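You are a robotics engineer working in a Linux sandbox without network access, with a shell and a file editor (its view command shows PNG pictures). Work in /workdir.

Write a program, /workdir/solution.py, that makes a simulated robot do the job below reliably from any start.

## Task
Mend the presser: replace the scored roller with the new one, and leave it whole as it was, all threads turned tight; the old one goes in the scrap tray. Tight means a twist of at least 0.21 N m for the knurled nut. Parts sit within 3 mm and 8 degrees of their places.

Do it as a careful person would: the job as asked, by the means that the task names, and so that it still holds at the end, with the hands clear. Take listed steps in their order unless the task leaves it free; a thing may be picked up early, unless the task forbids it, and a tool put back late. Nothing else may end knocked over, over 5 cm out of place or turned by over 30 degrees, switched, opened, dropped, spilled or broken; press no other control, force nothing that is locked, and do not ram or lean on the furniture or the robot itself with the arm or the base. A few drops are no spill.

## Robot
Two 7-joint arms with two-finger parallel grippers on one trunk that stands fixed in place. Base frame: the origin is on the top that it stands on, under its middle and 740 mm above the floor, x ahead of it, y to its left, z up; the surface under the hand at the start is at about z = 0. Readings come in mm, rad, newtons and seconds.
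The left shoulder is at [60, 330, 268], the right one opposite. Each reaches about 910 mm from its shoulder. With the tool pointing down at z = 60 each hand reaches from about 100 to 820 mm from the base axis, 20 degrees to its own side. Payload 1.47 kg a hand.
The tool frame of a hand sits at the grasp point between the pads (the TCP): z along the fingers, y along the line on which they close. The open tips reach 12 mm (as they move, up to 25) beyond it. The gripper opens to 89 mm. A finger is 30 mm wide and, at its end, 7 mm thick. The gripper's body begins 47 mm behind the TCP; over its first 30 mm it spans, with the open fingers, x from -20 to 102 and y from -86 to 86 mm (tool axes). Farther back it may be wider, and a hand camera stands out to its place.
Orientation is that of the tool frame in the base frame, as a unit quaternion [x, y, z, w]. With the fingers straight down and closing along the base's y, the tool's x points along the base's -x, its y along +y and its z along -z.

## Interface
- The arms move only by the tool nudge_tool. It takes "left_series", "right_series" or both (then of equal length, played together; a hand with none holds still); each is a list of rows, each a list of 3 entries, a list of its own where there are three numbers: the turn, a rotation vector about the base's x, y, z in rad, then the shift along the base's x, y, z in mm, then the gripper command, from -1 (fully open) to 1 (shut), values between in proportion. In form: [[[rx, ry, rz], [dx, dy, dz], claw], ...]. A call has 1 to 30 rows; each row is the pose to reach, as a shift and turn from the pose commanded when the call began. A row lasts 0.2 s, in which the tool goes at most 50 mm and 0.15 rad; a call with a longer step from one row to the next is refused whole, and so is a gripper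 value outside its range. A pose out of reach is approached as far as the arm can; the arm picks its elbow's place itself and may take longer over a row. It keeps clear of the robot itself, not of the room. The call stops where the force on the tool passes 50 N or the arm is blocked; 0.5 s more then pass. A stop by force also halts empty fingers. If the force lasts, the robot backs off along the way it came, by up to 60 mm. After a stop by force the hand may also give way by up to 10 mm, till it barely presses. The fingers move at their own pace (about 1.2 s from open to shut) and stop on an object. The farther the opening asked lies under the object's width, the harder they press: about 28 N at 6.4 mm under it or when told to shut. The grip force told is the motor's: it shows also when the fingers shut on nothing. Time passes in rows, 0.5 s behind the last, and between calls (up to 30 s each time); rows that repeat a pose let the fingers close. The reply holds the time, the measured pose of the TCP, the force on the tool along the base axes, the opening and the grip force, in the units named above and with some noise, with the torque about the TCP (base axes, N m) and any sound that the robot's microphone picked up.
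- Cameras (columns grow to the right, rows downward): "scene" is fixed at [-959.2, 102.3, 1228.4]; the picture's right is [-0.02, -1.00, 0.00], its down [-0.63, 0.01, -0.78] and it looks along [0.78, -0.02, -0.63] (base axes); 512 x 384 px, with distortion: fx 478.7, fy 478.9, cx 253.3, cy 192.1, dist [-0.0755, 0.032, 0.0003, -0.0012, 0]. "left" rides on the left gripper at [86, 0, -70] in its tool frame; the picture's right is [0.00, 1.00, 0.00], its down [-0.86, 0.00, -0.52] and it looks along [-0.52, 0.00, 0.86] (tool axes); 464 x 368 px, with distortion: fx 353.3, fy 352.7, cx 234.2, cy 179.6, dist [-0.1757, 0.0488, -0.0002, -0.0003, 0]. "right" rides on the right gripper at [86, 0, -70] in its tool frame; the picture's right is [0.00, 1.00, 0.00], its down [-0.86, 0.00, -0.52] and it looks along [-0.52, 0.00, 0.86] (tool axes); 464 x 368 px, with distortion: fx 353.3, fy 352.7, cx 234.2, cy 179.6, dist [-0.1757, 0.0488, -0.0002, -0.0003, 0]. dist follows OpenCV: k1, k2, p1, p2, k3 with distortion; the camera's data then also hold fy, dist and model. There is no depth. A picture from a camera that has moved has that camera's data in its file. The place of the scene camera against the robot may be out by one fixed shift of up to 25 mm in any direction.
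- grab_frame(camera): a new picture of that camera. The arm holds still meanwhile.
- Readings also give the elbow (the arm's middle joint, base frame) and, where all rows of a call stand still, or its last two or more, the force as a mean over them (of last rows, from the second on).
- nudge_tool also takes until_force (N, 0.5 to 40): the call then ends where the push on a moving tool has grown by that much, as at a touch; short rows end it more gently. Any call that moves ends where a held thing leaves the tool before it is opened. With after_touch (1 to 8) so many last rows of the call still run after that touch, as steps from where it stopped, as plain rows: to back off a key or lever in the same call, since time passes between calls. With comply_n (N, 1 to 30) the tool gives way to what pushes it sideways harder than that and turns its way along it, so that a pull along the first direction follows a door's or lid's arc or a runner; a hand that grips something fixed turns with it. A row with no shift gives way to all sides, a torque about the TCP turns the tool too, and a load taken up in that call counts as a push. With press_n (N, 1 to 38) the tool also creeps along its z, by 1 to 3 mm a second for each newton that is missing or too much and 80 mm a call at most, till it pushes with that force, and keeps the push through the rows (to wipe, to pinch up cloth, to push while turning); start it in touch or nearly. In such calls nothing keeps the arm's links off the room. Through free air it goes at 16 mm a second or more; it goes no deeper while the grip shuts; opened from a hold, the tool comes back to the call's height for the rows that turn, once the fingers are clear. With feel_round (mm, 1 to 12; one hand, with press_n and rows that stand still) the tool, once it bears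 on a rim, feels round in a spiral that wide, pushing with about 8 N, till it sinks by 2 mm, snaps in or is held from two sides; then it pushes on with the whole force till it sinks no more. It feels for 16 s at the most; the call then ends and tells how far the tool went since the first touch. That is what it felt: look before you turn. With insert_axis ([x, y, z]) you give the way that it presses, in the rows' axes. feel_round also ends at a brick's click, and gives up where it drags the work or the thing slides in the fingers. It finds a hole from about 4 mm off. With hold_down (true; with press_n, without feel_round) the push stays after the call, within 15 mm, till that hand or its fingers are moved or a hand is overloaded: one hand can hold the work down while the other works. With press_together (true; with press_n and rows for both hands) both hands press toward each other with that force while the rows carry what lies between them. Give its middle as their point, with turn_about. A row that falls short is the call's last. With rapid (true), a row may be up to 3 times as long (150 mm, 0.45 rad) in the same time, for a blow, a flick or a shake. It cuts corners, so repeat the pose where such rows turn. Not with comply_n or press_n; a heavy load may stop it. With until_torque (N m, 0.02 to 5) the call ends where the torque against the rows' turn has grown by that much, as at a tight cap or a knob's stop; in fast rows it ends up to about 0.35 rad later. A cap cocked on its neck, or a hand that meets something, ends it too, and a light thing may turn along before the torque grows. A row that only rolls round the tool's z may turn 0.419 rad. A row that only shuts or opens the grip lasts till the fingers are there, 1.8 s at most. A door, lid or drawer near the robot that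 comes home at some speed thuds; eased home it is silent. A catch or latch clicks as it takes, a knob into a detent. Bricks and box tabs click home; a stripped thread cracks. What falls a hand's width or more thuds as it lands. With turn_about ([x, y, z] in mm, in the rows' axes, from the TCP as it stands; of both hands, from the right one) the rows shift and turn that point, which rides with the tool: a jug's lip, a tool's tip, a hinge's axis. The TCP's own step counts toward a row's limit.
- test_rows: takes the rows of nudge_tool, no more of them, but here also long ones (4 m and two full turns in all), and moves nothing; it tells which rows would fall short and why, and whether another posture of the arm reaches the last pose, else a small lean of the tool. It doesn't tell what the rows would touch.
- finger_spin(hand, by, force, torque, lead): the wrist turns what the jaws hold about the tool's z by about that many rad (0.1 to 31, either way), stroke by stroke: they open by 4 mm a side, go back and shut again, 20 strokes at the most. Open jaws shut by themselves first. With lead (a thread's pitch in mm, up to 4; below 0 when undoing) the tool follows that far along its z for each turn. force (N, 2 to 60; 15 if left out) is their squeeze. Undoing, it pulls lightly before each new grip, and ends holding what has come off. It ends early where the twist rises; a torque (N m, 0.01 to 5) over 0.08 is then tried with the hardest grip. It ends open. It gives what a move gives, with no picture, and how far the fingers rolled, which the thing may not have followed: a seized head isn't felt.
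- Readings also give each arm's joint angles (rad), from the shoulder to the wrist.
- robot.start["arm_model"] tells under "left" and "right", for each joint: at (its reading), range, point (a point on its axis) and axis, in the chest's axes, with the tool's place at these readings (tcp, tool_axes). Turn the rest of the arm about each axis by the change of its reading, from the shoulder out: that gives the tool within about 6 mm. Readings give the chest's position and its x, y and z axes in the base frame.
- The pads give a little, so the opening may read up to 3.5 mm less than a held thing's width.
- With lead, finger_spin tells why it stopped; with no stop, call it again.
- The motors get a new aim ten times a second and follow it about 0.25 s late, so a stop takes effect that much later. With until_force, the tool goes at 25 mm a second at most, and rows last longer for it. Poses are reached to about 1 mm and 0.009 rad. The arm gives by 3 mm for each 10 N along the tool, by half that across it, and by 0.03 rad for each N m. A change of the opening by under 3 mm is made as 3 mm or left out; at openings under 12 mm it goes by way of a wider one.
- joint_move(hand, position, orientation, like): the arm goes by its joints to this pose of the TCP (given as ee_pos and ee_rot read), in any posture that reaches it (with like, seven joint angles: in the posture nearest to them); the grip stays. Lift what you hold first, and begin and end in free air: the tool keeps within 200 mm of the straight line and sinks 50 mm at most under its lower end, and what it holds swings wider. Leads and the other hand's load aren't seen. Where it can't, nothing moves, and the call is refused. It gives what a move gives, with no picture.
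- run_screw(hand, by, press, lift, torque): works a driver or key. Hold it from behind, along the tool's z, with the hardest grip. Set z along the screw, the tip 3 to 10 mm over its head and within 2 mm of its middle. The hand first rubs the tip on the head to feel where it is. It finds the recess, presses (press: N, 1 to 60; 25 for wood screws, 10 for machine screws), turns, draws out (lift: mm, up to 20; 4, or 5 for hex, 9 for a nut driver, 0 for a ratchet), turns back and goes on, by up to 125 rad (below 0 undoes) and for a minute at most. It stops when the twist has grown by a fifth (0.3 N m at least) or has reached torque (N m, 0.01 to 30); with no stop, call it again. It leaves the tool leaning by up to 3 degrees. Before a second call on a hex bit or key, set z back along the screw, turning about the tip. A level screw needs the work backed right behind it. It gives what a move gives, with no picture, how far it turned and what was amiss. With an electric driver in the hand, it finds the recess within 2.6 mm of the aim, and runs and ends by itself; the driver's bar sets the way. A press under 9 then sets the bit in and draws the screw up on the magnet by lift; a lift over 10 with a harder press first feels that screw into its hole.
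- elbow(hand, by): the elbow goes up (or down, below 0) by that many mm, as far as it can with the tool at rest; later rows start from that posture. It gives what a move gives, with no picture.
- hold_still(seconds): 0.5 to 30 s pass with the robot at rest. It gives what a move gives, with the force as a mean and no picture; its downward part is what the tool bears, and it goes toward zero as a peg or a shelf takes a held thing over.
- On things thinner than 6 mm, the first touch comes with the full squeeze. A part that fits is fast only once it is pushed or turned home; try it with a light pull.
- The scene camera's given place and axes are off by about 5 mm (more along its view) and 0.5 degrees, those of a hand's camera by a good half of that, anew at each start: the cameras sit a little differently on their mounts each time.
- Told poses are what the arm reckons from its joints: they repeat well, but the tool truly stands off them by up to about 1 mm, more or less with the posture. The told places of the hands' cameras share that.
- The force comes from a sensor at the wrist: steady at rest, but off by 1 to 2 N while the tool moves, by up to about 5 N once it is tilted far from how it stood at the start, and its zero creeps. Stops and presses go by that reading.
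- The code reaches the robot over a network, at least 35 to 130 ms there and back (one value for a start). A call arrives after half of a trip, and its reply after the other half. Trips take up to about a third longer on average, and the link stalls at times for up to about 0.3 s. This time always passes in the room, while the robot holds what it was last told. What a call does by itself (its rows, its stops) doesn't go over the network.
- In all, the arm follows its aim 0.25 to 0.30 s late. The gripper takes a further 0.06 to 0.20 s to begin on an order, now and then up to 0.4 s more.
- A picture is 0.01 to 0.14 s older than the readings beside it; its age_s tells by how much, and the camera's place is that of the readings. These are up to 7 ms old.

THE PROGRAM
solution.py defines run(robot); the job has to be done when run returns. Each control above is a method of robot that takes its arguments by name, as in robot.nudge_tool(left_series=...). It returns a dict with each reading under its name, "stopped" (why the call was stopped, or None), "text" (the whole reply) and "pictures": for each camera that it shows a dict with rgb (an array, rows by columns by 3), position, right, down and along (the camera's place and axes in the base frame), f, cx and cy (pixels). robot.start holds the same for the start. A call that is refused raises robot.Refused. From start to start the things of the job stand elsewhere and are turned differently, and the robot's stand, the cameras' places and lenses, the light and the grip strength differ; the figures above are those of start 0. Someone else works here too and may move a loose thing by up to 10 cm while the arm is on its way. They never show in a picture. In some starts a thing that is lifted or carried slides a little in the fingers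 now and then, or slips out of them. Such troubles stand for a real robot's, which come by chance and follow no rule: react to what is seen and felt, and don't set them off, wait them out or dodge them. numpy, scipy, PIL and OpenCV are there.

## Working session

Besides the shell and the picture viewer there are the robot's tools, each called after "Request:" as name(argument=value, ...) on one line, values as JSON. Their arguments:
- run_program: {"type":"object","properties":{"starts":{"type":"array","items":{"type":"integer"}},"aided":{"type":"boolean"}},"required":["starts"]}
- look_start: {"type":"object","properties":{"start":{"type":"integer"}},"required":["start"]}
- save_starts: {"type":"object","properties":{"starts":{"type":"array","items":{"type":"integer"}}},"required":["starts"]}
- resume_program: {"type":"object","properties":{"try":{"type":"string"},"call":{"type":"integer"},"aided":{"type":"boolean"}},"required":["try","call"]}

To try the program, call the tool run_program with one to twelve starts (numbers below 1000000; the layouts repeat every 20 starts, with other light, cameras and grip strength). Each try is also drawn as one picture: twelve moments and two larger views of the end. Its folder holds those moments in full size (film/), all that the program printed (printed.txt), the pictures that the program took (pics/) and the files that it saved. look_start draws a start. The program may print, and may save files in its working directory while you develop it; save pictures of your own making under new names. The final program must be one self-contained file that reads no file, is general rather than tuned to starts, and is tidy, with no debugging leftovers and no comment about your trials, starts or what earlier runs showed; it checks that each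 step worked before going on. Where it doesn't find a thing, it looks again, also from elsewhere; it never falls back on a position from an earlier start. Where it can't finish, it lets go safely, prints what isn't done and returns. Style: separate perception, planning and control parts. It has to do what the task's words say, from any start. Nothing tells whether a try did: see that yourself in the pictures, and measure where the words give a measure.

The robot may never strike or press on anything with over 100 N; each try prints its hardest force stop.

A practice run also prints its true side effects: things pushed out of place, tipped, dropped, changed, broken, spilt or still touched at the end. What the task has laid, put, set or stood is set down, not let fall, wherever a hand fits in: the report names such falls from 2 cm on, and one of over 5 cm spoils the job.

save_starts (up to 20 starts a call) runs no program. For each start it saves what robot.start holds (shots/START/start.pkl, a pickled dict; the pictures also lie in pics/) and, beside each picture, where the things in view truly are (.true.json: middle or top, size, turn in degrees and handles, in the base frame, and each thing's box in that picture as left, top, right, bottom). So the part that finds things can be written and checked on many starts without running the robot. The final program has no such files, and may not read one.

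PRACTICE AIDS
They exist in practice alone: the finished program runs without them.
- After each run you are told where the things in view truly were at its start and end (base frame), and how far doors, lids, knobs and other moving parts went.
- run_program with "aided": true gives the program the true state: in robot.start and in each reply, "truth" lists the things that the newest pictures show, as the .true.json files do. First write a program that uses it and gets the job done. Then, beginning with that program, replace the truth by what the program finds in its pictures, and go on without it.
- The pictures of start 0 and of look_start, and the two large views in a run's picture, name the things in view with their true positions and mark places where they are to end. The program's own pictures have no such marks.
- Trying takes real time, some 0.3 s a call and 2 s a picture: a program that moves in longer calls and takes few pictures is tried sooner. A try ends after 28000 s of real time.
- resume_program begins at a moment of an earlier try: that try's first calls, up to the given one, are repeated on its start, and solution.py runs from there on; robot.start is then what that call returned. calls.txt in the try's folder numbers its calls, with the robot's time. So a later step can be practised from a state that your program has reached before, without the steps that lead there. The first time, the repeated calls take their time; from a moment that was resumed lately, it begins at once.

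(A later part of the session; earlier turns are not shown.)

```bash
cd /workdir && cat src/b_see.py
```

```text
# ======================================================================================
# Perception
# ======================================================================================

def usual_tint(tints):
    """The commonest warm, pale tint, which is the table's."""
    near = (np.abs(tints[:, 0]) < 0.25) & (np.abs(tints[:, 1] + 0.28) < 0.22)
    for _ in range(3):
        usual = np.median(tints[near], axis=0) if near.any() else np.zeros(2)
        near = np.linalg.norm(tints - usual, axis=-1) < 0.05
    return usual


class View:
    """One picture of a hand camera, with its geometry and its colours against the table's."""

    def __init__(self, picture, mount, table_tint=None):
        self.picture = picture
        self.remount(mount)
        self.lens = np.array([[picture["f"], 0, picture["cx"]], [0, picture["fy"], picture["cy"]], [0, 0, 1.0]])
        self.dist = np.array(picture["dist"], float)
        rgb = np.asarray(picture["rgb"], np.float32)
        self.sharp = np.sqrt(cv2.GaussianBlur(rgb, (0, 0), 0.7) + 6)
        self.light = np.log(cv2.GaussianBlur(rgb.mean(-1), (0, 0), 0.7) + 6)
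        red, green, blue = np.log(cv2.GaussianBlur(rgb, (0, 0), 1.3) + 6).transpose(2, 0, 1)
        tint = np.dstack([red - green, blue - (red + green) / 2])
        self.table_tint = usual_tint(tint[self.light > 4]) if table_tint is None else table_tint
        self.redness, self.blueness = cv2.split((tint - self.table_tint).astype(np.float32))
        table = (np.hypot(self.redness, self.blueness) < 0.05) & (self.light > 3.7)
        self.bare = cv2.medianBlur(table.astype(np.uint8), 5).astype(np.float32)
        self.shade = np.median(self.light[table] if table.any() else self.light) - self.light

    def remount(self, mount):
        told = np.array([self.picture[name] for name in ("right", "down", "along")], float)
        self.position = np.array(self.picture["position"], float) + mount[:3] @ told
        self.axes = Rotation.from_rotvec(mount[3:]).as_matrix() @ told

    def project(self, points):
        local = (points - self.position) @ self.axes.T
        flat = np.clip(local[..., :2] / np.maximum(local[..., 2:], 1), -1.3, 1.3)
        x, y, (k1, k2, p1, p2, k3) = flat[..., 0], flat[..., 1], self.dist
        r = x * x + y * y
        gain = 1 + r * (k1 + r * (k2 + r * k3))
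        bent = np.stack([x * gain + 2 * p1 * x * y + p2 * (r + 2 * x * x),
                         y * gain + 2 * p2 * x * y + p1 * (r + 2 * y * y)], -1)
        return bent * self.lens[[0, 1], [0, 1]] + self.lens[:2, 2]

    def hit(self, pixels, z):
        """Where the rays through the pixels meet the level z."""
        flat = cv2.undistortPoints(np.array(pixels, float).reshape(-1, 1, 2), self.lens, self.dist)
        rays = np.insert(flat.reshape(-1, 2), 2, 1, axis=1) @ self.axes
        return (self.position + rays * (z - self.position[2]) / rays[:, 2:])[:, :2]

    def sample(self, layer, points, outside=0.0):
        """A layer of the picture at a two-dimensional array of points in space."""
        pixels = self.project(points).astype(np.float32)
        return cv2.remap(layer, pixels[..., 0], pixels[..., 1], cv2.INTER_LINEAR, borderValue=[outside] * 3)

    def covers(self, points):
        return self.sample(np.ones_like(self.light), points) > 0.99

    def bare_behind(self, points):
        return self.sample(self.bare, points) > 0.5


def level_grid(centre, z, reach, step):
    """Points of a square at height z; columns run along x and rows along y."""
    steps = np.arange(-int(reach / step), int(reach / step) + 1) * step
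    x, y = np.meshgrid(centre[0] + steps, centre[1] + steps)
    return np.dstack([x, y, np.full_like(x, z)])


def correlate(image, kernel):
    return cv2.filter2D(image.astype(np.float32), -1, kernel.astype(np.float32), borderType=cv2.BORDER_CONSTANT)


def ring_mean(image, inner, outer, step):
    """For each point of a level grid, the mean of image over a ring round it."""
    radii = np.linalg.norm(level_grid((0, 0), 0, outer, step), axis=-1)
    ring = (radii >= inner) & (radii <= outer)
    return correlate(image, ring / ring.sum())


def box_mean(image, yaw, along, across, step):
    """For each point of a level grid, the mean of image over a turned rectangle beside it."""
    grid = level_grid((0, 0), 0, np.hypot(np.abs(along).max(), np.abs(across).max()), step)[..., :2]
    a, b = grid @ unit(yaw), grid @ unit(yaw + np.pi / 2)
    box = (a >= along[0]) & (a <= along[1]) & (b >= across[0]) & (b <= across[1])
    return correlate(image, box / box.sum())


def ramp(value, low, high):
    return np.clip((value - low) / (high - low), 0, 1)


def peak(score):
    return np.unravel_index(score.argmax(), score.shape)


def agreed(views, layer_of, grid):
    """Mean of a layer over the views that cover each point; heights other than the grid's blur."""
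    total = sum(view.sample(layer_of(view).astype(np.float32), grid) for view in views)
    return total / np.maximum(sum(view.covers(grid).astype(float) for view in views), 1)


def find_presser(views, centre=MIDDLE, step=5.0):
    """The axle's place and the beam's direction: a blue bar with a dark roller and a nut on its end."""
    def layer(z, layer_of):
        return agreed(views, layer_of, level_grid(centre, z, 450, step))

    blue = layer(BEAM_TOP, lambda view: view.blueness > 0.6)
    bare = layer(BEAM_TOP, lambda view: view.bare)
    nut = ring_mean(layer(NUT.seat + NUT.height, lambda view: (view.blueness < -0.15) | (view.light > 5.3)), 0, 14, step)
    roller = ring_mean(layer(85, lambda view: (1 - view.bare) * (view.blueness < 0.6)), 0, 22, step)
    best = (0.0, None, None)
    for yaw in np.radians(np.arange(0, 360, 5)):
        bar = box_mean(blue, yaw, (30, BEAM_FRONT), (-20, 20), step)
        flanks = sum(box_mean(bare, yaw, (-20, BEAM_FRONT), side, step) for side in ((-70, -35), (35, 70))) / 2
        score = bar * flanks * nut * roller
        if score.max() > best[0]:
            best = (score.max(), level_grid(centre, 0, 450, step)[peak(score)][:2], yaw)
    return best[1:] if best[0] > 0.04 else None


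def find_tray(views, centre=(280, 200), reach=500, step=3.0):
    """The tray's middle and turn: a red rectangle of its size with no table showing in it."""
    grid = level_grid(centre, 0.75 * TRAY_RIM, reach, step)
    red = agreed(views, lambda view: (view.redness > 0.3) & (view.blueness > -0.6), grid)
    bare = agreed(views, lambda view: view.bare, grid)
    best = (0.0, None, None)
    for yaw in np.radians(np.arange(0, 180, 5)):
        score = box_mean(red - bare, yaw, TRAY_HALF[0] * np.array([-1, 1]), TRAY_HALF[1] * np.array([-1, 1]), step)
        if score.max() > best[0]:
            best = (score.max(), grid[peak(score)][:2], yaw)
    return best[1:] if best[0] > 0.35 else None


def roundness(image, radius, step):
    """For each point of a level grid, how much of a circle of that radius round it is an edge, from 0.1 up."""
    gx, gy = (cv2.Sobel(image, cv2.CV_32F, 1 - k, k) / (8 * step) for k in (0, 1))
    weight = 1 / ((gx * gx + gy * gy).sum(-1) + 0.25 ** 2)
    grid = level_grid((0, 0), 0, radius + 2 * step, step)
    band = np.maximum(0, 1 - np.abs(np.linalg.norm(grid, axis=-1) - radius) / (1.2 * step))
    double = 2 * np.arctan2(grid[..., 1], grid[..., 0])
    along = (correlate((gx * gx - gy * gy).sum(-1) * weight, band * np.cos(double))
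             + correlate(2 * (gx * gy).sum(-1) * weight, band * np.sin(double)))
    return np.maximum(along / band.sum(), 0) + 0.1


def find_face(view, part, z, near, reach, allowed=None, upturned=False):
    """The likeliest allowed place of a part's top face at height z within reach of near, with its score."""
    step, rim = 1.0 if reach > 20 else 0.5, part.rim(upturned)
    grid = level_grid(near, z, reach + rim + 4, step)
    image = view.sample(view.sharp, grid)

    def face_mean(layer):
        return ring_mean(view.sample(layer, grid), part.bore + 2, rim - 2, step)

    rims = [roundness(image, radius, step) for radius in [rim] + [BOSS] * (part is NUT)]
    shape = roundness(image, part.bore, step) * np.max(rims, axis=0)
    blueness, light, shade = face_mean(view.blueness), face_mean(view.light), face_mean(view.shade)
    depth = light - ring_mean(view.sample(view.light, grid), 0, part.bore - 1.5, step)
    glare = ramp(light, 5.2, 5.4)
    if part is NUT:
        colour = np.maximum(ramp(-blueness, 0.1, 0.3) * ramp(-face_mean(view.redness), -0.6, -0.4), glare)
    elif part is WASHER:
        colour = ramp(blueness, 0.05, 0.12) * ramp(-blueness, -0.6, -0.45) * ramp(light, 3.4, 3.8)
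    elif part is NEW_ROLLER:
        colour = ramp(blueness, -0.03, 0.02) * ramp(-blueness, -0.4, -0.3) * ramp(depth, 0.15, 0.5) * ramp(-shade, -0.35, -0.15)
    else:
        colour = ramp(shade, 0.2, 0.4) * ramp(blueness, 0.0, 0.05)
    score = np.sqrt(shape) * colour * (np.linalg.norm(grid[..., :2] - near[:2], axis=-1) <= reach)
    score *= ring_mean(view.covers(grid), 0, part.bore + 3, step) > 0.99
    if allowed:
        score *= allowed(grid)
    return grid[peak(score)][:2], float(score.max())


def fit_rims(view, centre, z, rims, windows=(2.2, 1.4, 1.2)):
    """Fits concentric edges on the level z; gives their middle, their radii and the share that fitted.

    A rim is (radius, sign): the sign is 1 where it is darker inside, -1 where lighter, else 0.
    """
    rays = unit(np.arange(120) * 2 * np.pi / 120)
    terms = np.vstack([np.c_[rays, np.tile(which, (len(rays), 1))] for which in np.eye(len(rims))])
    circles = np.r_[centre[:2], [radius for radius, _ in rims]]
    signs = terms[:, 2:] @ [sign for _, sign in rims]
    for window in windows:
        offsets = np.arange(-window, window + 0.01, 0.1)
        radii = (terms[:, 2:] @ circles[2:])[:, None] + offsets
        points = np.insert(circles[:2] + terms[:, None, :2] * radii[..., None], 2, z, axis=-1)
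        change = np.gradient(cv2.blur(view.sample(view.sharp, points), (5, 3)), axis=1) * 10
        slope = np.linalg.norm(change, axis=-1) * (change.sum(-1) * signs[:, None] >= 0)
        crest = np.maximum(slope - 0.5 * slope.max(1, keepdims=True), 0) + 1e-9
        shifts = crest @ offsets / crest.sum(1)
        weights = (ramp(slope.max(1), 0.2, 1.0) * view.covers(points).all(1)
                   * (np.abs(offsets[slope.argmax(1)]) < window - 0.15))
        update = np.zeros_like(circles)
        for tolerance in (1.5, 0.8, 0.5, 0.4, 0.4):
            trust = weights / (1 + ((shifts - terms @ update) / tolerance) ** 2) ** 2
            update = np.linalg.solve(terms.T * trust @ terms + 0.2 * np.eye(len(circles)), terms.T * trust @ shifts)
        circles += update
    return circles[:2], circles[2:], float(trust.mean())


def fit_face(view, part, z, centre, upturned=False):
    """The exact middle of a top face at height z, and the share of its rims that fitted."""
    centre, (bore, _), share = fit_rims(view, centre, z, [(part.bore, 1), (part.rim(upturned), 0)])
    middle, _, bore_share = fit_rims(view, centre, z, [(bore, 1)], (1.0, 1.0))
    return middle if bore_share > 0.7 and distance(middle, centre) < 0.8 and part.radius < 25 else centre, share


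def likeness(view, part):
    """How much each pixel has the colour of a part's side."""
    if part is NUT:
        layer = ramp(-view.blueness, 0.15, 0.45) * ramp(-view.redness, -0.6, -0.4)
    elif part is NEW_ROLLER:
        layer = ramp(view.blueness - view.redness, 0.04, 0.11) * ramp(-view.blueness, -0.3, -0.2) * ramp(-view.shade, -0.7, -0.4)
    else:
        layer = ramp(view.blueness - view.redness, 0.04, 0.11) * ramp(-view.blueness, -0.6, -0.45) * ramp(view.shade, 0.3, 0.6)
    return layer.astype(np.float32)


def outline_match(view, layer, pose):
    """How much a layer falls off across the outline of a part in that pose, and the share of it that is in view."""
    corners = cv2.convexHull(view.project(pose.surface()).astype(np.float32))[:, 0]
    corners = np.vstack([corners, corners[:1]])
    run = np.r_[0, np.cumsum(np.linalg.norm(np.diff(corners, axis=0), axis=-1))]
    outline = np.stack([np.interp(np.arange(60) * run[-1] / 60, run, corners[:, k]) for k in (0, 1)], -1)
    pixels = outline.mean(0) + (outline - outline.mean(0)) * np.array([0.6, 0.8, 0.93, 1.07, 1.2])[:, None, None]
    values = cv2.remap(layer, *cv2.split(pixels.astype(np.float32)), cv2.INTER_LINEAR).mean(1)
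    return float(values @ [0.25, 0.35, 0.4, -0.55, -0.45]), ((outline > 0) & (outline < layer.shape[::-1])).all(-1).mean()


def find_lying(view, part, level, near, reach, allowed):
    """The likeliest pose of a part that lies on its side within reach of near, with its score."""
    layer, step = likeness(view, part), part.radius / 10
    grid = level_grid(near, level + part.radius, reach + 3 * part.radius, step)
    seen, outer = view.sample(layer, grid), np.hypot(part.radius, part.height / 2) + 4
    blobs = ((ring_mean(seen, 0, 0.7 * min(part.radius, part.height / 2), step) - ring_mean(seen, outer, outer + 12, step))
             * ring_mean(view.sample(view.bare, grid) + (view.sample(view.redness, grid) > 0.5), outer, outer + 12, step)
             * allowed(grid) * (np.linalg.norm(grid[..., :2] - near[:2], axis=-1) <= reach))
    if blobs.max() < 0.1:
        return None, 0.0

    def pose(unknown):
        return Pose(part, unknown[:2], level, wrap(unknown[2] / part.radius))

    guesses = [np.r_[grid[peak(blobs)][:2], part.radius * k * np.pi / 4] for k in range(8)]
    fit = min((minimize(lambda unknown: -outline_match(view, layer, pose(unknown))[0], guess, method="Nelder-Mead",
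                        options=dict(initial_simplex=guess + step * np.eye(4, 3) * [2, 2, 4], xatol=0.3, fatol=0.003))
               for guess in guesses), key=lambda fit: fit.fun)
    return pose(fit.x), -fit.fun


def find_standing(view, part, near, reach, surfaces):
    """The pose of a part that stands within reach of near on one of the surfaces, or None."""
    for upturned in [False] + [True] * (part.rim(True) > part.face):
        (spot, score), level = max(((find_face(view, part, level + part.height, near, reach, allowed, upturned), level)
                                    for level, allowed in surfaces), key=lambda found: found[0][1])
        note("    face", part.name, spot, level, score, upturned)
        if score > 0.65 + 0.1 * upturned:
            return Pose(part, fit_face(view, part, level + part.height, spot, upturned)[0], level, upturned=upturned)
    return None


def find_loose(view, part, surfaces):
    """The likeliest pose of a part in a picture from high above, with a score of 1 where there is no doubt."""
    pose = find_standing(view, part, view.position, 400, surfaces)
    if pose or not part.slant:
        return pose, float(pose is not None)
    return max((find_lying(view, part, level, view.position, 400, allowed) for level, allowed in surfaces),
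               key=lambda found: found[1])


def other_way_round(view, pose):
    """Whether a close picture shows the nut's boss at the end where that pose has its plain face, or the reverse."""
    middle, axes = at(pose.spot, (pose.level + pose.top) / 2), pose.axes()
    reach, facing = np.linalg.norm(view.position - middle), (view.position - middle) @ axes[:, 2]
    if reach > 210 or abs(facing) < 0.5 * reach:
        return False
    end = view.sample(view.sharp, middle + level_grid((0, 0), np.sign(facing) * NUT.height / 2, 26, 0.5) @ axes.T)
    boss, face = ((roundness(end, NUT.bore, 0.5) * roundness(end, radius, 0.5)).max() for radius in (BOSS, NUT.face))
    note("    boss", boss, face, reach, facing / reach) if pose.fallen or boss > 0.3 else None
    return max(boss, face) > 0.4 and (boss > 0.55 * face) == (facing > 0)


def find_again(view, pose, surfaces):
    """Where a part is now that was seen in that pose, or None; the place of a lying one is only confirmed."""
    if pose.lying:
        match, share = outline_match(view, likeness(view, pose.part), pose)
        note("    confirm", match, share)
        found = pose if match >= 0.35 * share else None
    else:
        found = find_standing(view, pose.part, pose.spot, 130, surfaces)
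        if found and pose.part is NUT:
            found.upturned = pose.upturned
    return found.end_for_end() if found and found.part is NUT and other_way_round(view, found) else found


def find_stud(view, near, reach):
    """The middle of the stud's end as it shows inside the seated nut, or None."""
    centre, score = find_face(view, NUT, NUT.seat + NUT.height, near, reach)
    if score < 0.6:
        return None
    centre = fit_rims(view, centre, NUT.seat + NUT.height, [(NUT.bore, 1), (NUT.face, 0)])[0]
    middle, _, share = fit_rims(view, centre, STUD_TOP, [(STUD_END, -1)], (1.2, 0.9, 0.9))
    return middle if share > 0.4 else centre


def topmost_part(view, axle, beam_angle):
    """The uppermost part on the axle, or None where the axle is bare."""
    for part, lift in ((NUT, 0), (NUT, THREAD_LENGTH / 2), (NUT, THREAD_LENGTH), (WASHER, 0)):
        if find_face(view, part, part.seat + part.height + lift, axle, 3)[1] > 0.5:
            return part
    beam = level_grid(axle, BEAM_TOP, 60, 2.0)
    along, across = ((beam[..., :2] - axle) @ unit(beam_angle + turn) for turn in (0, np.pi / 2))
    passing = beam + (view.position - beam) * 20 / (view.position[2] - BEAM_TOP)
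    behind_roller = ((along > BEAM_BACK + 2) & (np.abs(across) < BEAM_HALF_WIDTH - 2) & (np.hypot(along, across) > 23)
                     & (np.linalg.norm(passing[..., :2] - axle, axis=-1) < NEW_ROLLER.radius - 3))
    note("   top", behind_roller.sum(), (view.sample(view.blueness, beam)[behind_roller] > 0.6).mean(), np.median(view.sample(view.shade, beam)[behind_roller]))
    if (view.sample(view.blueness, beam)[behind_roller] > 0.6).mean() > 0.25:
        return None
    return OLD_ROLLER if np.median(view.sample(view.shade, beam)[behind_roller]) > 0.6 else NEW_ROLLER


def tray_holds_roller(view, tray):
    """Whether something dark and of a roller's size shows inside the tray."""
    centre, yaw = tray
    grid = level_grid(centre, 0.75 * TRAY_RIM, 100, 2.0)
    inside = (np.abs((grid[..., :2] - centre) @ unit(np.array([yaw, yaw + np.pi / 2])).T) < TRAY_HALF - 5).all(-1)
    dark = (view.sample(view.redness, grid) < 0.12) & (view.sample(view.shade, grid) > 0.6)
    note("   dark", (dark & inside).sum() * 4)
    return (dark & inside).sum() * 2.0 ** 2 > 1600


def calibrate(views, pixels, axle):
    """The axle's place and the camera's true mounting, from views of the nut from all round."""
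    def errors(unknown):
        misses = []
        for view, pixel in zip(views, pixels):
            view.remount(unknown[2:])
            misses.append(view.project(at(unknown, STUD_TOP)) - pixel)
        return np.r_[np.hstack(misses) / 0.4, unknown[2:] / np.repeat([3.0, 0.005], 3)]

    fit = least_squares(errors, np.r_[axle, np.zeros(6)], loss="soft_l1", x_scale=np.repeat([1, 1, 0.003], [2, 3, 3]))
    return fit.x[:2], fit.x[2:]
```

```bash
cd /workdir && cat src/d_arm.py src/z_dev.py
```

```text
# ======================================================================================
# Control: one arm
# ======================================================================================

class Chain:
    """The joints of one arm, used to name a posture and to foresee where the forearm will be."""

    def __init__(self, start, side):
        model, chest = start["arm_model"][side], np.array(start["chest position"])
        self.readings, self.axes, self.limits = np.array(model["at"]), np.array(model["axis"]), np.array(model["range"]).T
        self.points, self.tcp = np.array(model["point"]) + chest, np.array(model["tcp"]) + chest
        self.tool = np.array(model["tool_axes"]).T

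    def forward(self, angles):
        """A point on each joint's axis, those axes, the TCP and the tool's axes."""
        turn, shift, joints = np.eye(3), np.zeros(3), []
        turns = Rotation.from_rotvec(self.axes * (angles - self.readings)[:, None]).as_matrix()
        for axis, point, joint in zip(self.axes, self.points, turns):
            joints.append((turn @ point + shift, turn @ axis))
            shift, turn = shift + turn @ (point - joint @ point), turn @ joint
        return *np.swapaxes(joints, 0, 1), turn @ self.tcp + shift, turn @ self.tool

    def error(self, angles, point, axes):
        tcp, tool = self.forward(angles)[2:]
        return np.r_[(point - tcp) / 300, Rotation.from_matrix(axes @ tool.T).as_rotvec()]

    def upright_posture(self, point, azimuth, twist, lean):
        """Joint angles for a pose of the tool, with the elbow straight above the arm."""
        angles = [self.axes[0, 2] * azimuth, -0.3, 2, 0, 1.3, 0]
        for share in (0, 0.5, 1):
            axes = tool_axes(azimuth + share * twist, share * lean)
            angles = least_squares(lambda free: self.error(np.insert(free, 2, 0), point, axes), angles,
                                   bounds=([-7, -7, 0.3, -7, -7, -7], 7)).x
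        return np.insert(angles, 2, 0)

    def follow(self, angles, poses):
        """The joint angles at each of the poses, for an arm that turns its joints as little as it can."""
        for pose in poses:
            free = np.ones(len(angles), bool)
            for _ in range(2):
                points, axes, tcp, _ = self.forward(angles)
                rates = np.vstack([np.cross(axes, tcp - points).T / 300, axes.T]) * free
                wanted = angles + rates.T @ np.linalg.solve(rates @ rates.T + 1e-3 * np.eye(6), self.error(angles, *pose))
                angles = np.clip(wanted, *self.limits)
                free = angles == wanted
            yield angles

    def forearm(self, angles):
        """Middles of the balls that enclose the forearm, in the order of FOREARM_BALLS."""
        points, axes = self.forward(angles)[:2]
        back = axes[4] * np.sign(axes[4] @ (points[3] - points[5]))
        return points[5] + FOREARM_BALLS @ [back, points[3] - points[5] - FOREARM * back, axes[3], axes[5]]


def blend(start, end, count):
    """That many poses in even steps from one pose, which is left out, to another."""
    (p0, a0), (p1, a1) = start, end
    turn = Rotation.from_matrix(a1 @ a0.T).as_rotvec()
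    return [(p0 + (p1 - p0) * k, Rotation.from_rotvec(turn * k).as_matrix() @ a0) for k in np.arange(1, count + 1) / count]


def way_passed(poses, point, axes):
    """The way through the poses in fine steps, as far as the one that lies nearest to a measured pose."""
    way = poses[:1] + [pose for start, end in zip(poses, poses[1:]) for pose in blend(start, end, 20)]
    return way[:1 + np.argmin([np.sum((p - point) ** 2) + 2000 * np.sum((a - axes) ** 2) for p, a in way])]


class Arm:
    """Moves one hand, keeping track of the pose that it was last told."""

    def __init__(self, robot, side):
        self.robot, self.side = robot, side
        self.chain = Chain(robot.start, side)
        self.base = self.chain.points[0, :2]
        self.rest_point = at(self.base + [175, 70 * np.sign(self.base[1])], REST_HEIGHT)
        self.mount = np.zeros(6)        # shift and turn of the camera against its told place
        self.axle = None                # where this arm's own readings put the axle
        self.twists = (0.0, 0.0)        # between which it can work at the axle
        self.table_tint = None
        self.claw, self.held, self.held_width = -1.0, None, 0.0
        self.load = np.zeros((0, 3))    # points on the held part, in the tool frame
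        self.load_yaw = None            # from the heading to one that suits righting the part, if it was taken fallen
        self.load_rights = False
        self.offset = np.zeros(3)       # of the held part's axis from the TCP, in the tool frame
        self.adopt(robot.start)

    def read(self, name):
        return self.reply[f"{self.side}_{name}"]

    @property
    def tcp(self):
        return np.array(self.read("ee_pos"), float)

    @property
    def tool(self):
        return Rotation.from_quat(self.read("ee_rot")).as_matrix()

    @property
    def heading(self):
        return np.arctan2(self.axes[0, 1], -self.axes[1, 1])

    @property
    def twist(self):
        return wrap(self.heading - self.azimuth(self.aim))

    @property
    def lean(self):
        return np.arcsin(self.axes[2, 0])

    @property
    def mid_twist(self):
        return sum(self.twists) / 2

    @property
    def stroke(self):
        return self.twists[1] - self.twists[0]

    @property
    def climb(self):
        """How far the nut travels along its thread in one stroke."""
        return self.stroke * THREAD_PITCH / (2 * np.pi)

    @property
    def hang(self):
        return self.hang_at(self.lean)

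    @property
    def underside(self):
        return self.tcp[2] - self.hang

    @property
    def resting(self):
        return np.linalg.norm(self.aim - self.rest_point) < 10

    @property
    def outline(self):
        """Points on the hand and on its load, also as that would hang after sliding down in the fingers."""
        hand = hand_outline(self.read("grip_width"), leant=True)
        return np.vstack([hand, self.load, self.load - self.held.height / 3 * self.axes[2]]) if self.held else hand

    @property
    def over_stud(self):
        """Height of the TCP at which the held part is clear of the stud even if it has slid down."""
        return STUD_TOP + self.hang + self.held.height / 3 + 4

    @property
    def load_fallen(self):
        return self.load_yaw is not None

    @property
    def release_opening(self):
        return min(FULL_OPENING, max(self.held.opening, self.held_width + 18))

    @property
    def grips(self):
        return self.read("grip_width") > 0.45 * self.held_width

    @property
    def has_slid(self):
        return self.read("grip_width") < self.held_width - 2.5

    @property
    def holds_well(self):
        return abs(self.lean) < 0.1 and not self.load_fallen and self.hang < self.held.grip + 8

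    def hang_at(self, lean):
        """How far the held part reaches below the TCP when the hand has that lean."""
        return -(self.load @ tool_axes(0, lean)[2]).min()

    def azimuth(self, point):
        return np.arctan2(point[1] - self.base[1], point[0] - self.base[0])

    def adopt(self, reply):
        """Takes the measured pose as the commanded one, as the robot does after a stop."""
        self.reply = reply
        self.aim, self.axes = self.tcp, self.tool

    def rows(self, poses):
        return {f"{self.side}_series": [
            [Rotation.from_matrix(axes @ self.axes.T).as_rotvec().tolist(), (point - self.aim).tolist(), self.claw]
            for point, axes in poses]}

    def play(self, poses, **options):
        """Runs through the poses; tells whether a guard among the options ended the move."""
        for first in range(0, len(poses), 30):
            batch = poses[first:first + 30]
            self.reply = self.robot.nudge_tool(**self.rows(batch), **options)
            stopped, short = self.reply["stopped"] or "", "out of reach" in self.reply["text"]
            passed = way_passed([(self.aim, self.axes)] + batch, self.tcp, self.tool) if stopped else []
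            if short or "measured one" in stopped or "feel_round" in options:
                self.adopt(self.reply)
            elif stopped:
                self.aim, self.axes = passed[-1]
            else:
                self.aim, self.axes = batch[-1]
            if "press_n" in options:
                self.aim = at(self.aim, self.tcp[2])
            self.check_hold()
            if "asked" in stopped or stopped and "feel_round" in options:
                return True
            if "blocked" in stopped:
                self.back_off(passed[::-7][:9])
            if stopped or short and np.linalg.norm(self.aim - batch[-1][0]) > 3:
                raise Blocked(f"the {self.side} arm stopped: {stopped or 'out of reach'}")
        return False

    def back_off(self, poses):
        """Frees a blocked arm: goes back through the poses and sets the elbow upright."""
        self.robot.nudge_tool(**self.rows(blend((self.aim, self.axes), poses[0], 3) + poses[1:]))
        self.adopt(self.robot.elbow(hand=self.side, by=200))

    def check_hold(self):
        if self.held and (not self.grips or "left the tool" in (self.reply["stopped"] or "")):
            part, self.held = self.held, None
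            raise Lost(part, self.tcp[:2])

    def line(self, point, step=35.0, start=None):
        origin, axes = start or (self.aim, self.axes)
        count = max(1, int(np.ceil(np.linalg.norm(point - origin) / step)))
        return [(origin + (point - origin) * k / count, axes) for k in range(1, count + 1)]

    def arc(self, point, twist=0.0, lean=0.0, coarse=1):
        """Poses on a way round the arm's foot, so that the hand never cuts across it."""
        old = np.array([distance(self.aim, self.base), self.azimuth(self.aim), self.aim[2], self.twist, self.lean])
        new = np.array([distance(point, self.base), self.azimuth(point), point[2], twist, lean])
        out, around, up, twisting, leaning = new - old
        count = int(np.ceil(max(0.1, np.linalg.norm([out, around * max(old[0], new[0]), up]) / 32,
                                np.hypot(around + twisting, leaning) / 0.13) / coarse))
        return [(at(self.base + r * unit(a), z), tool_axes(a + t, l))
                for r, a, z, t, l in np.linspace(old, new, count + 1)[1:]]

    def slide(self, point, step=35.0, **options):
        return self.play(self.line(point, step), **options)

    def rise(self, z, step=25.0):
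        if self.aim[2] < z - 1:
            self.slide(at(self.aim, z), step)

    def lower(self, z, force=5.0, step=4.0):
        """Goes straight down to z; tells whether something was touched on the way."""
        return self.slide(at(self.aim, z), step, until_force=force)

    def glide(self, poses, gently=False):
        askew = Rotation.from_matrix(poses[0][1] @ self.axes.T).magnitude()
        poses = blend((self.aim, self.axes), poses[0], 1 + int(askew / 0.14)) + poses[1:]
        if self.play(poses, **({"until_force": 10} if gently else {})):
            raise Blocked(f"the {self.side} hand met something on its way")
        self.aim = self.aim + 0.15 * (self.tcp - self.aim)     # in free air a lasting difference is drift

    def swing(self, point, twist=0.0, lean=0.0):
        self.glide(self.arc(point, twist, lean))

    def roll(self, angle, climb=0.0, step=0.3, **options):
        """Turns about the upright axis of what the jaws hold, rising by climb on the way."""
        pivot, count = self.aim + self.axes @ self.offset, int(np.ceil(abs(angle) / step))
        turns = [(tool_axes(self.heading + angle * k), k) for k in np.arange(1, count + 1) / count]
        return self.play([(pivot - axes @ self.offset + [0, 0, climb * k], axes) for axes, k in turns], **options)

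    def can_play(self, poses):
        some = [poses[k] for k in np.linspace(0, len(poses) - 1, min(len(poses), 30)).round().astype(int)]
        return "every row is in reach" in self.robot.test_rows(**self.rows(some))["text"]

    def reaches(self, point, twist, lean=0.0, leeway=0.0):
        """Whether the hand gets to point by a swing at travel height and a way straight down, with leeway round both."""
        poses = self.arc(at(point, TRAVEL_HEIGHT), twist, lean, coarse=4)
        top, axes = poses[-1]
        descent = np.vstack([[top] * 3, np.linspace(top, point, 12), [point] * 3])
        return self.can_play(poses + [(stop + at(leeway * unit(k * np.pi / 2), 0), axes) for k, stop in enumerate(descent)])

    def get_clear(self, z=TRAVEL_HEIGHT):
        """Rises to z, stepping aside where the robot's own body is in the way, and rights a wound wrist or a strayed elbow."""
        angles = self.read("joint angles")
        wound = self.lean > FAR_LEAN or np.cos(angles[4]) < 0 and angles[5] < 0
        body = min(ARM_FEET + [MAST], key=lambda block: block.level_gap(self.aim))
        for aside in [None] + [self.aim[:2] - body.centre, MIDDLE - self.aim[:2]] * 2:
            with suppress(Blocked):
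                if aside is not None:
                    self.slide(self.aim + at(30 * aside / np.linalg.norm(aside), 0), 5, until_force=8)
                self.rise(SURVEY_HEIGHT if wound else z)
                break
        else:
            wound = True
        if wound:
            note("  wound", self.side, angles)
            self.unwind(self.rest_point)
        self.raise_elbow()

    def raise_elbow(self):
        angles = self.read("joint angles")
        if abs(np.sin(angles[1]) * np.sin(angles[2])) > 0.35:
            self.reply = self.robot.elbow(hand=self.side, by=200)
            note("  elbow", self.side, angles, self.read("joint angles"), self.tcp - self.aim)

    def unwind(self, point, twist=0.0, lean=0.0):
        """Goes to a pose high up by the joints, with the elbow upright."""
        azimuth = self.azimuth(point)
        axes = tool_axes(azimuth + twist, lean)
        self.reply = self.robot.joint_move(
            hand=self.side, position=point.tolist(), orientation=Rotation.from_matrix(axes).as_quat().tolist(),
            like=self.chain.upright_posture(point, azimuth, twist, lean).tolist())
        if self.reply["stopped"]:
            self.adopt(self.reply)
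            self.check_hold()
            raise Blocked(f"the {self.side} arm stopped: {self.reply['stopped']}")
        self.aim, self.axes = point, axes
        self.check_hold()

    def soar(self, point, twist=0.0, lean=0.0):
        """Goes to a pose high up: by the joints, which keeps the elbow in, or else by a swing."""
        self.get_clear(HIGH)
        try:
            self.unwind(point, twist, lean)
        except self.robot.Refused:
            note("  refused", self.side, self.aim, point, twist, lean)
            self.swing(point, twist, lean)

    def rest(self):
        """Goes high up beside the trunk, out of the other arm's way."""
        if not self.resting:
            self.soar(self.rest_point)

    def open(self, width):
        self.held, self.offset = None, np.zeros(3)
        self.claw = max(-1.0, 1 - 2 * width / FULL_OPENING)
        self.play([(self.aim, self.axes)])

    def grasp(self, pose):
        """Shuts the jaws on a part in that pose; tells whether they stopped at its width."""
        part, self.claw = pose.part, 1.0
        widths = [2 * part.face - 6, 2 * part.radius + 1.5] + [part.height - 5, part.height + 9] * pose.lying
        self.play([(self.aim, self.axes)] * 3)
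        note("  grasp", part.name, self.read("grip_width")) if pose.lying or not min(widths) < self.read("grip_width") < max(widths) else None
        if min(widths) < self.read("grip_width") < max(widths):
            pose = pose.squared(self.tcp, self.heading)
            self.held, self.held_width = part, self.read("grip_width")
            self.load = (pose.surface() - self.tcp) @ tool_axes(self.heading, self.lean)
            self.load_yaw = pose.yaw - self.heading if pose.lying else 0.0 if pose.upturned else None
            self.load_rights = pose.rights_from(self.heading, self.lean)
            self.offset = np.array([(pose.spot - self.tcp[:2]) @ unit(self.heading), 0, 0])
        return self.held is part

    def look(self):
        self.reply = self.robot.hold_still(seconds=0.5)
        self.check_hold()
        picture = self.robot.grab_frame(camera=self.side)["pictures"][self.side]
        view = View(picture, self.mount, self.table_tint)
        self.table_tint = view.table_tint
        return view


# ---- development only ----
import pickle, sys, traceback
LOG = []; SHOTS = []; STATE = dict(clock=0, step='', n=0, things={})
def fmt(x):
    if isinstance(x, (float, np.floating)): return '%.2f' % x
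    if isinstance(x, (np.ndarray, list, tuple)): return '[' + ' '.join(fmt(y) for y in x) + ']'
    return str(x)
def note(*a):
    if a[0] == 'STEP': STATE['step'] = a[1]
    LOG.append('%d %.0fs ' % (STATE['n'], STATE['clock']) + ' '.join(fmt(x) for x in a))
class Spy:
    def __init__(s, robot): s.r = robot; s.start = robot.start; s.Refused = robot.Refused
    def __getattr__(s, name):
        def call(**kw):
            o = getattr(s.r, name)(**kw); STATE['n'] += 1; STATE['clock'] = o.get('clock', STATE['clock'])
            side = kw.get('hand') or kw.get('camera') or ('left' if 'left_series' in kw else 'right')
            odd = [l for l in o['text'].split('\n') if any(k in l for k in ('leant', 'sound', 'heard', 'microphone', 'out of reach', 'fall short', 'slid', 'slip'))]
            if name == 'test_rows': odd = []; STATE['fails'] = STATE.get('fails', 0) + ('fall short' in o['text'])
            f = sys._getframe(1).f_locals.get('self')
            if isinstance(f, Arm) and name in ('nudge_tool', 'hold_still'):
                side = f.side; w = o[side + '_grip_width']
                if f.held and STATE.get('w') and abs(w - STATE['w']) > (1.9 if f.held is NUT else 0.9): note('  ! width', STATE['w'], '->', w, f.held.name, o[side + '_ee_pos'])
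                STATE["w"] = w if f.claw == 1 else None
            if (o.get('stopped') and 'as was asked' not in o['stopped']) or odd or name == 'finger_spin':
                note('  >', name, side, o.get('stopped'), odd[:2], o.get(side + '_ee_pos'), o.get(side + '_grip_width'), o.get('fingers rolled', ''))
            for sd in ('left', 'right'):
                e = o.get(sd + '_elbow')
                if e and (e[0] - e[1]) / 1.414 > 430 and name != 'test_rows' and STATE.get('e') != [round(x) for x in e]: STATE['e'] = [round(x) for x in e]; note('  ELBOW NEAR', sd, name, e)
            if name == 'joint_move' and np.abs(np.subtract(o[side + '_joint angles'], kw['like'])).max() > 0.3: note('  posture', side, kw['position'], kw['like'], o[side + '_joint angles'])
            if name == 'grab_frame':
                d = dict(o['pictures'][side]); f = sys._getframe(2); arm = sys._getframe(1).f_locals['self']
                d.update(side=side, n=STATE['n'], step=STATE['step'], fn=f.f_code.co_name, truth=o.get('truth'), pos=arm.tcp, rot=arm.read('ee_rot'), w=arm.read('grip_width'),
                         mount=arm.mount, tint=arm.table_tint, held=arm.held and arm.held.name, hang=arm.held and arm.hang, axle=arm.axle, q=arm.read('joint angles'))
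                d['rgb'] = cv2.imencode('.png', d['rgb'])[1]; SHOTS.append(d)
                for t in o.get('truth') or []:
                    if 'centre' not in t: continue
                    old = STATE['things'].get(t['name']); mine = d['held'] and d['held'].replace('new ', '') == t['name']
                    if mine: note('    in hand', t['name'], np.round((np.array(t['centre']) - d['pos']) @ Rotation.from_quat(d['rot']).as_matrix(), 1), 'tilt', t['tilt'], 'w', d['w'])
                    elif old and (np.abs(np.subtract(old['centre'], t['centre'])).max() > 2 or abs(old['tilt'] - t['tilt']) > 3): note('    now', t['name'], t['centre'], 'tilt', t['tilt'], 'was', old['centre'])
                    STATE['things'][t['name']] = t
            return o
        return call
real_run = run
def run(robot):
    try: real_run(Spy(robot))
    except BaseException: print(traceback.format_exc()[-1500:])
    finally:
        open('log.txt', 'w').write('\n'.join(LOG) + '\n'); pickle.dump(SHOTS, open('shots.pkl', 'wb'))
```

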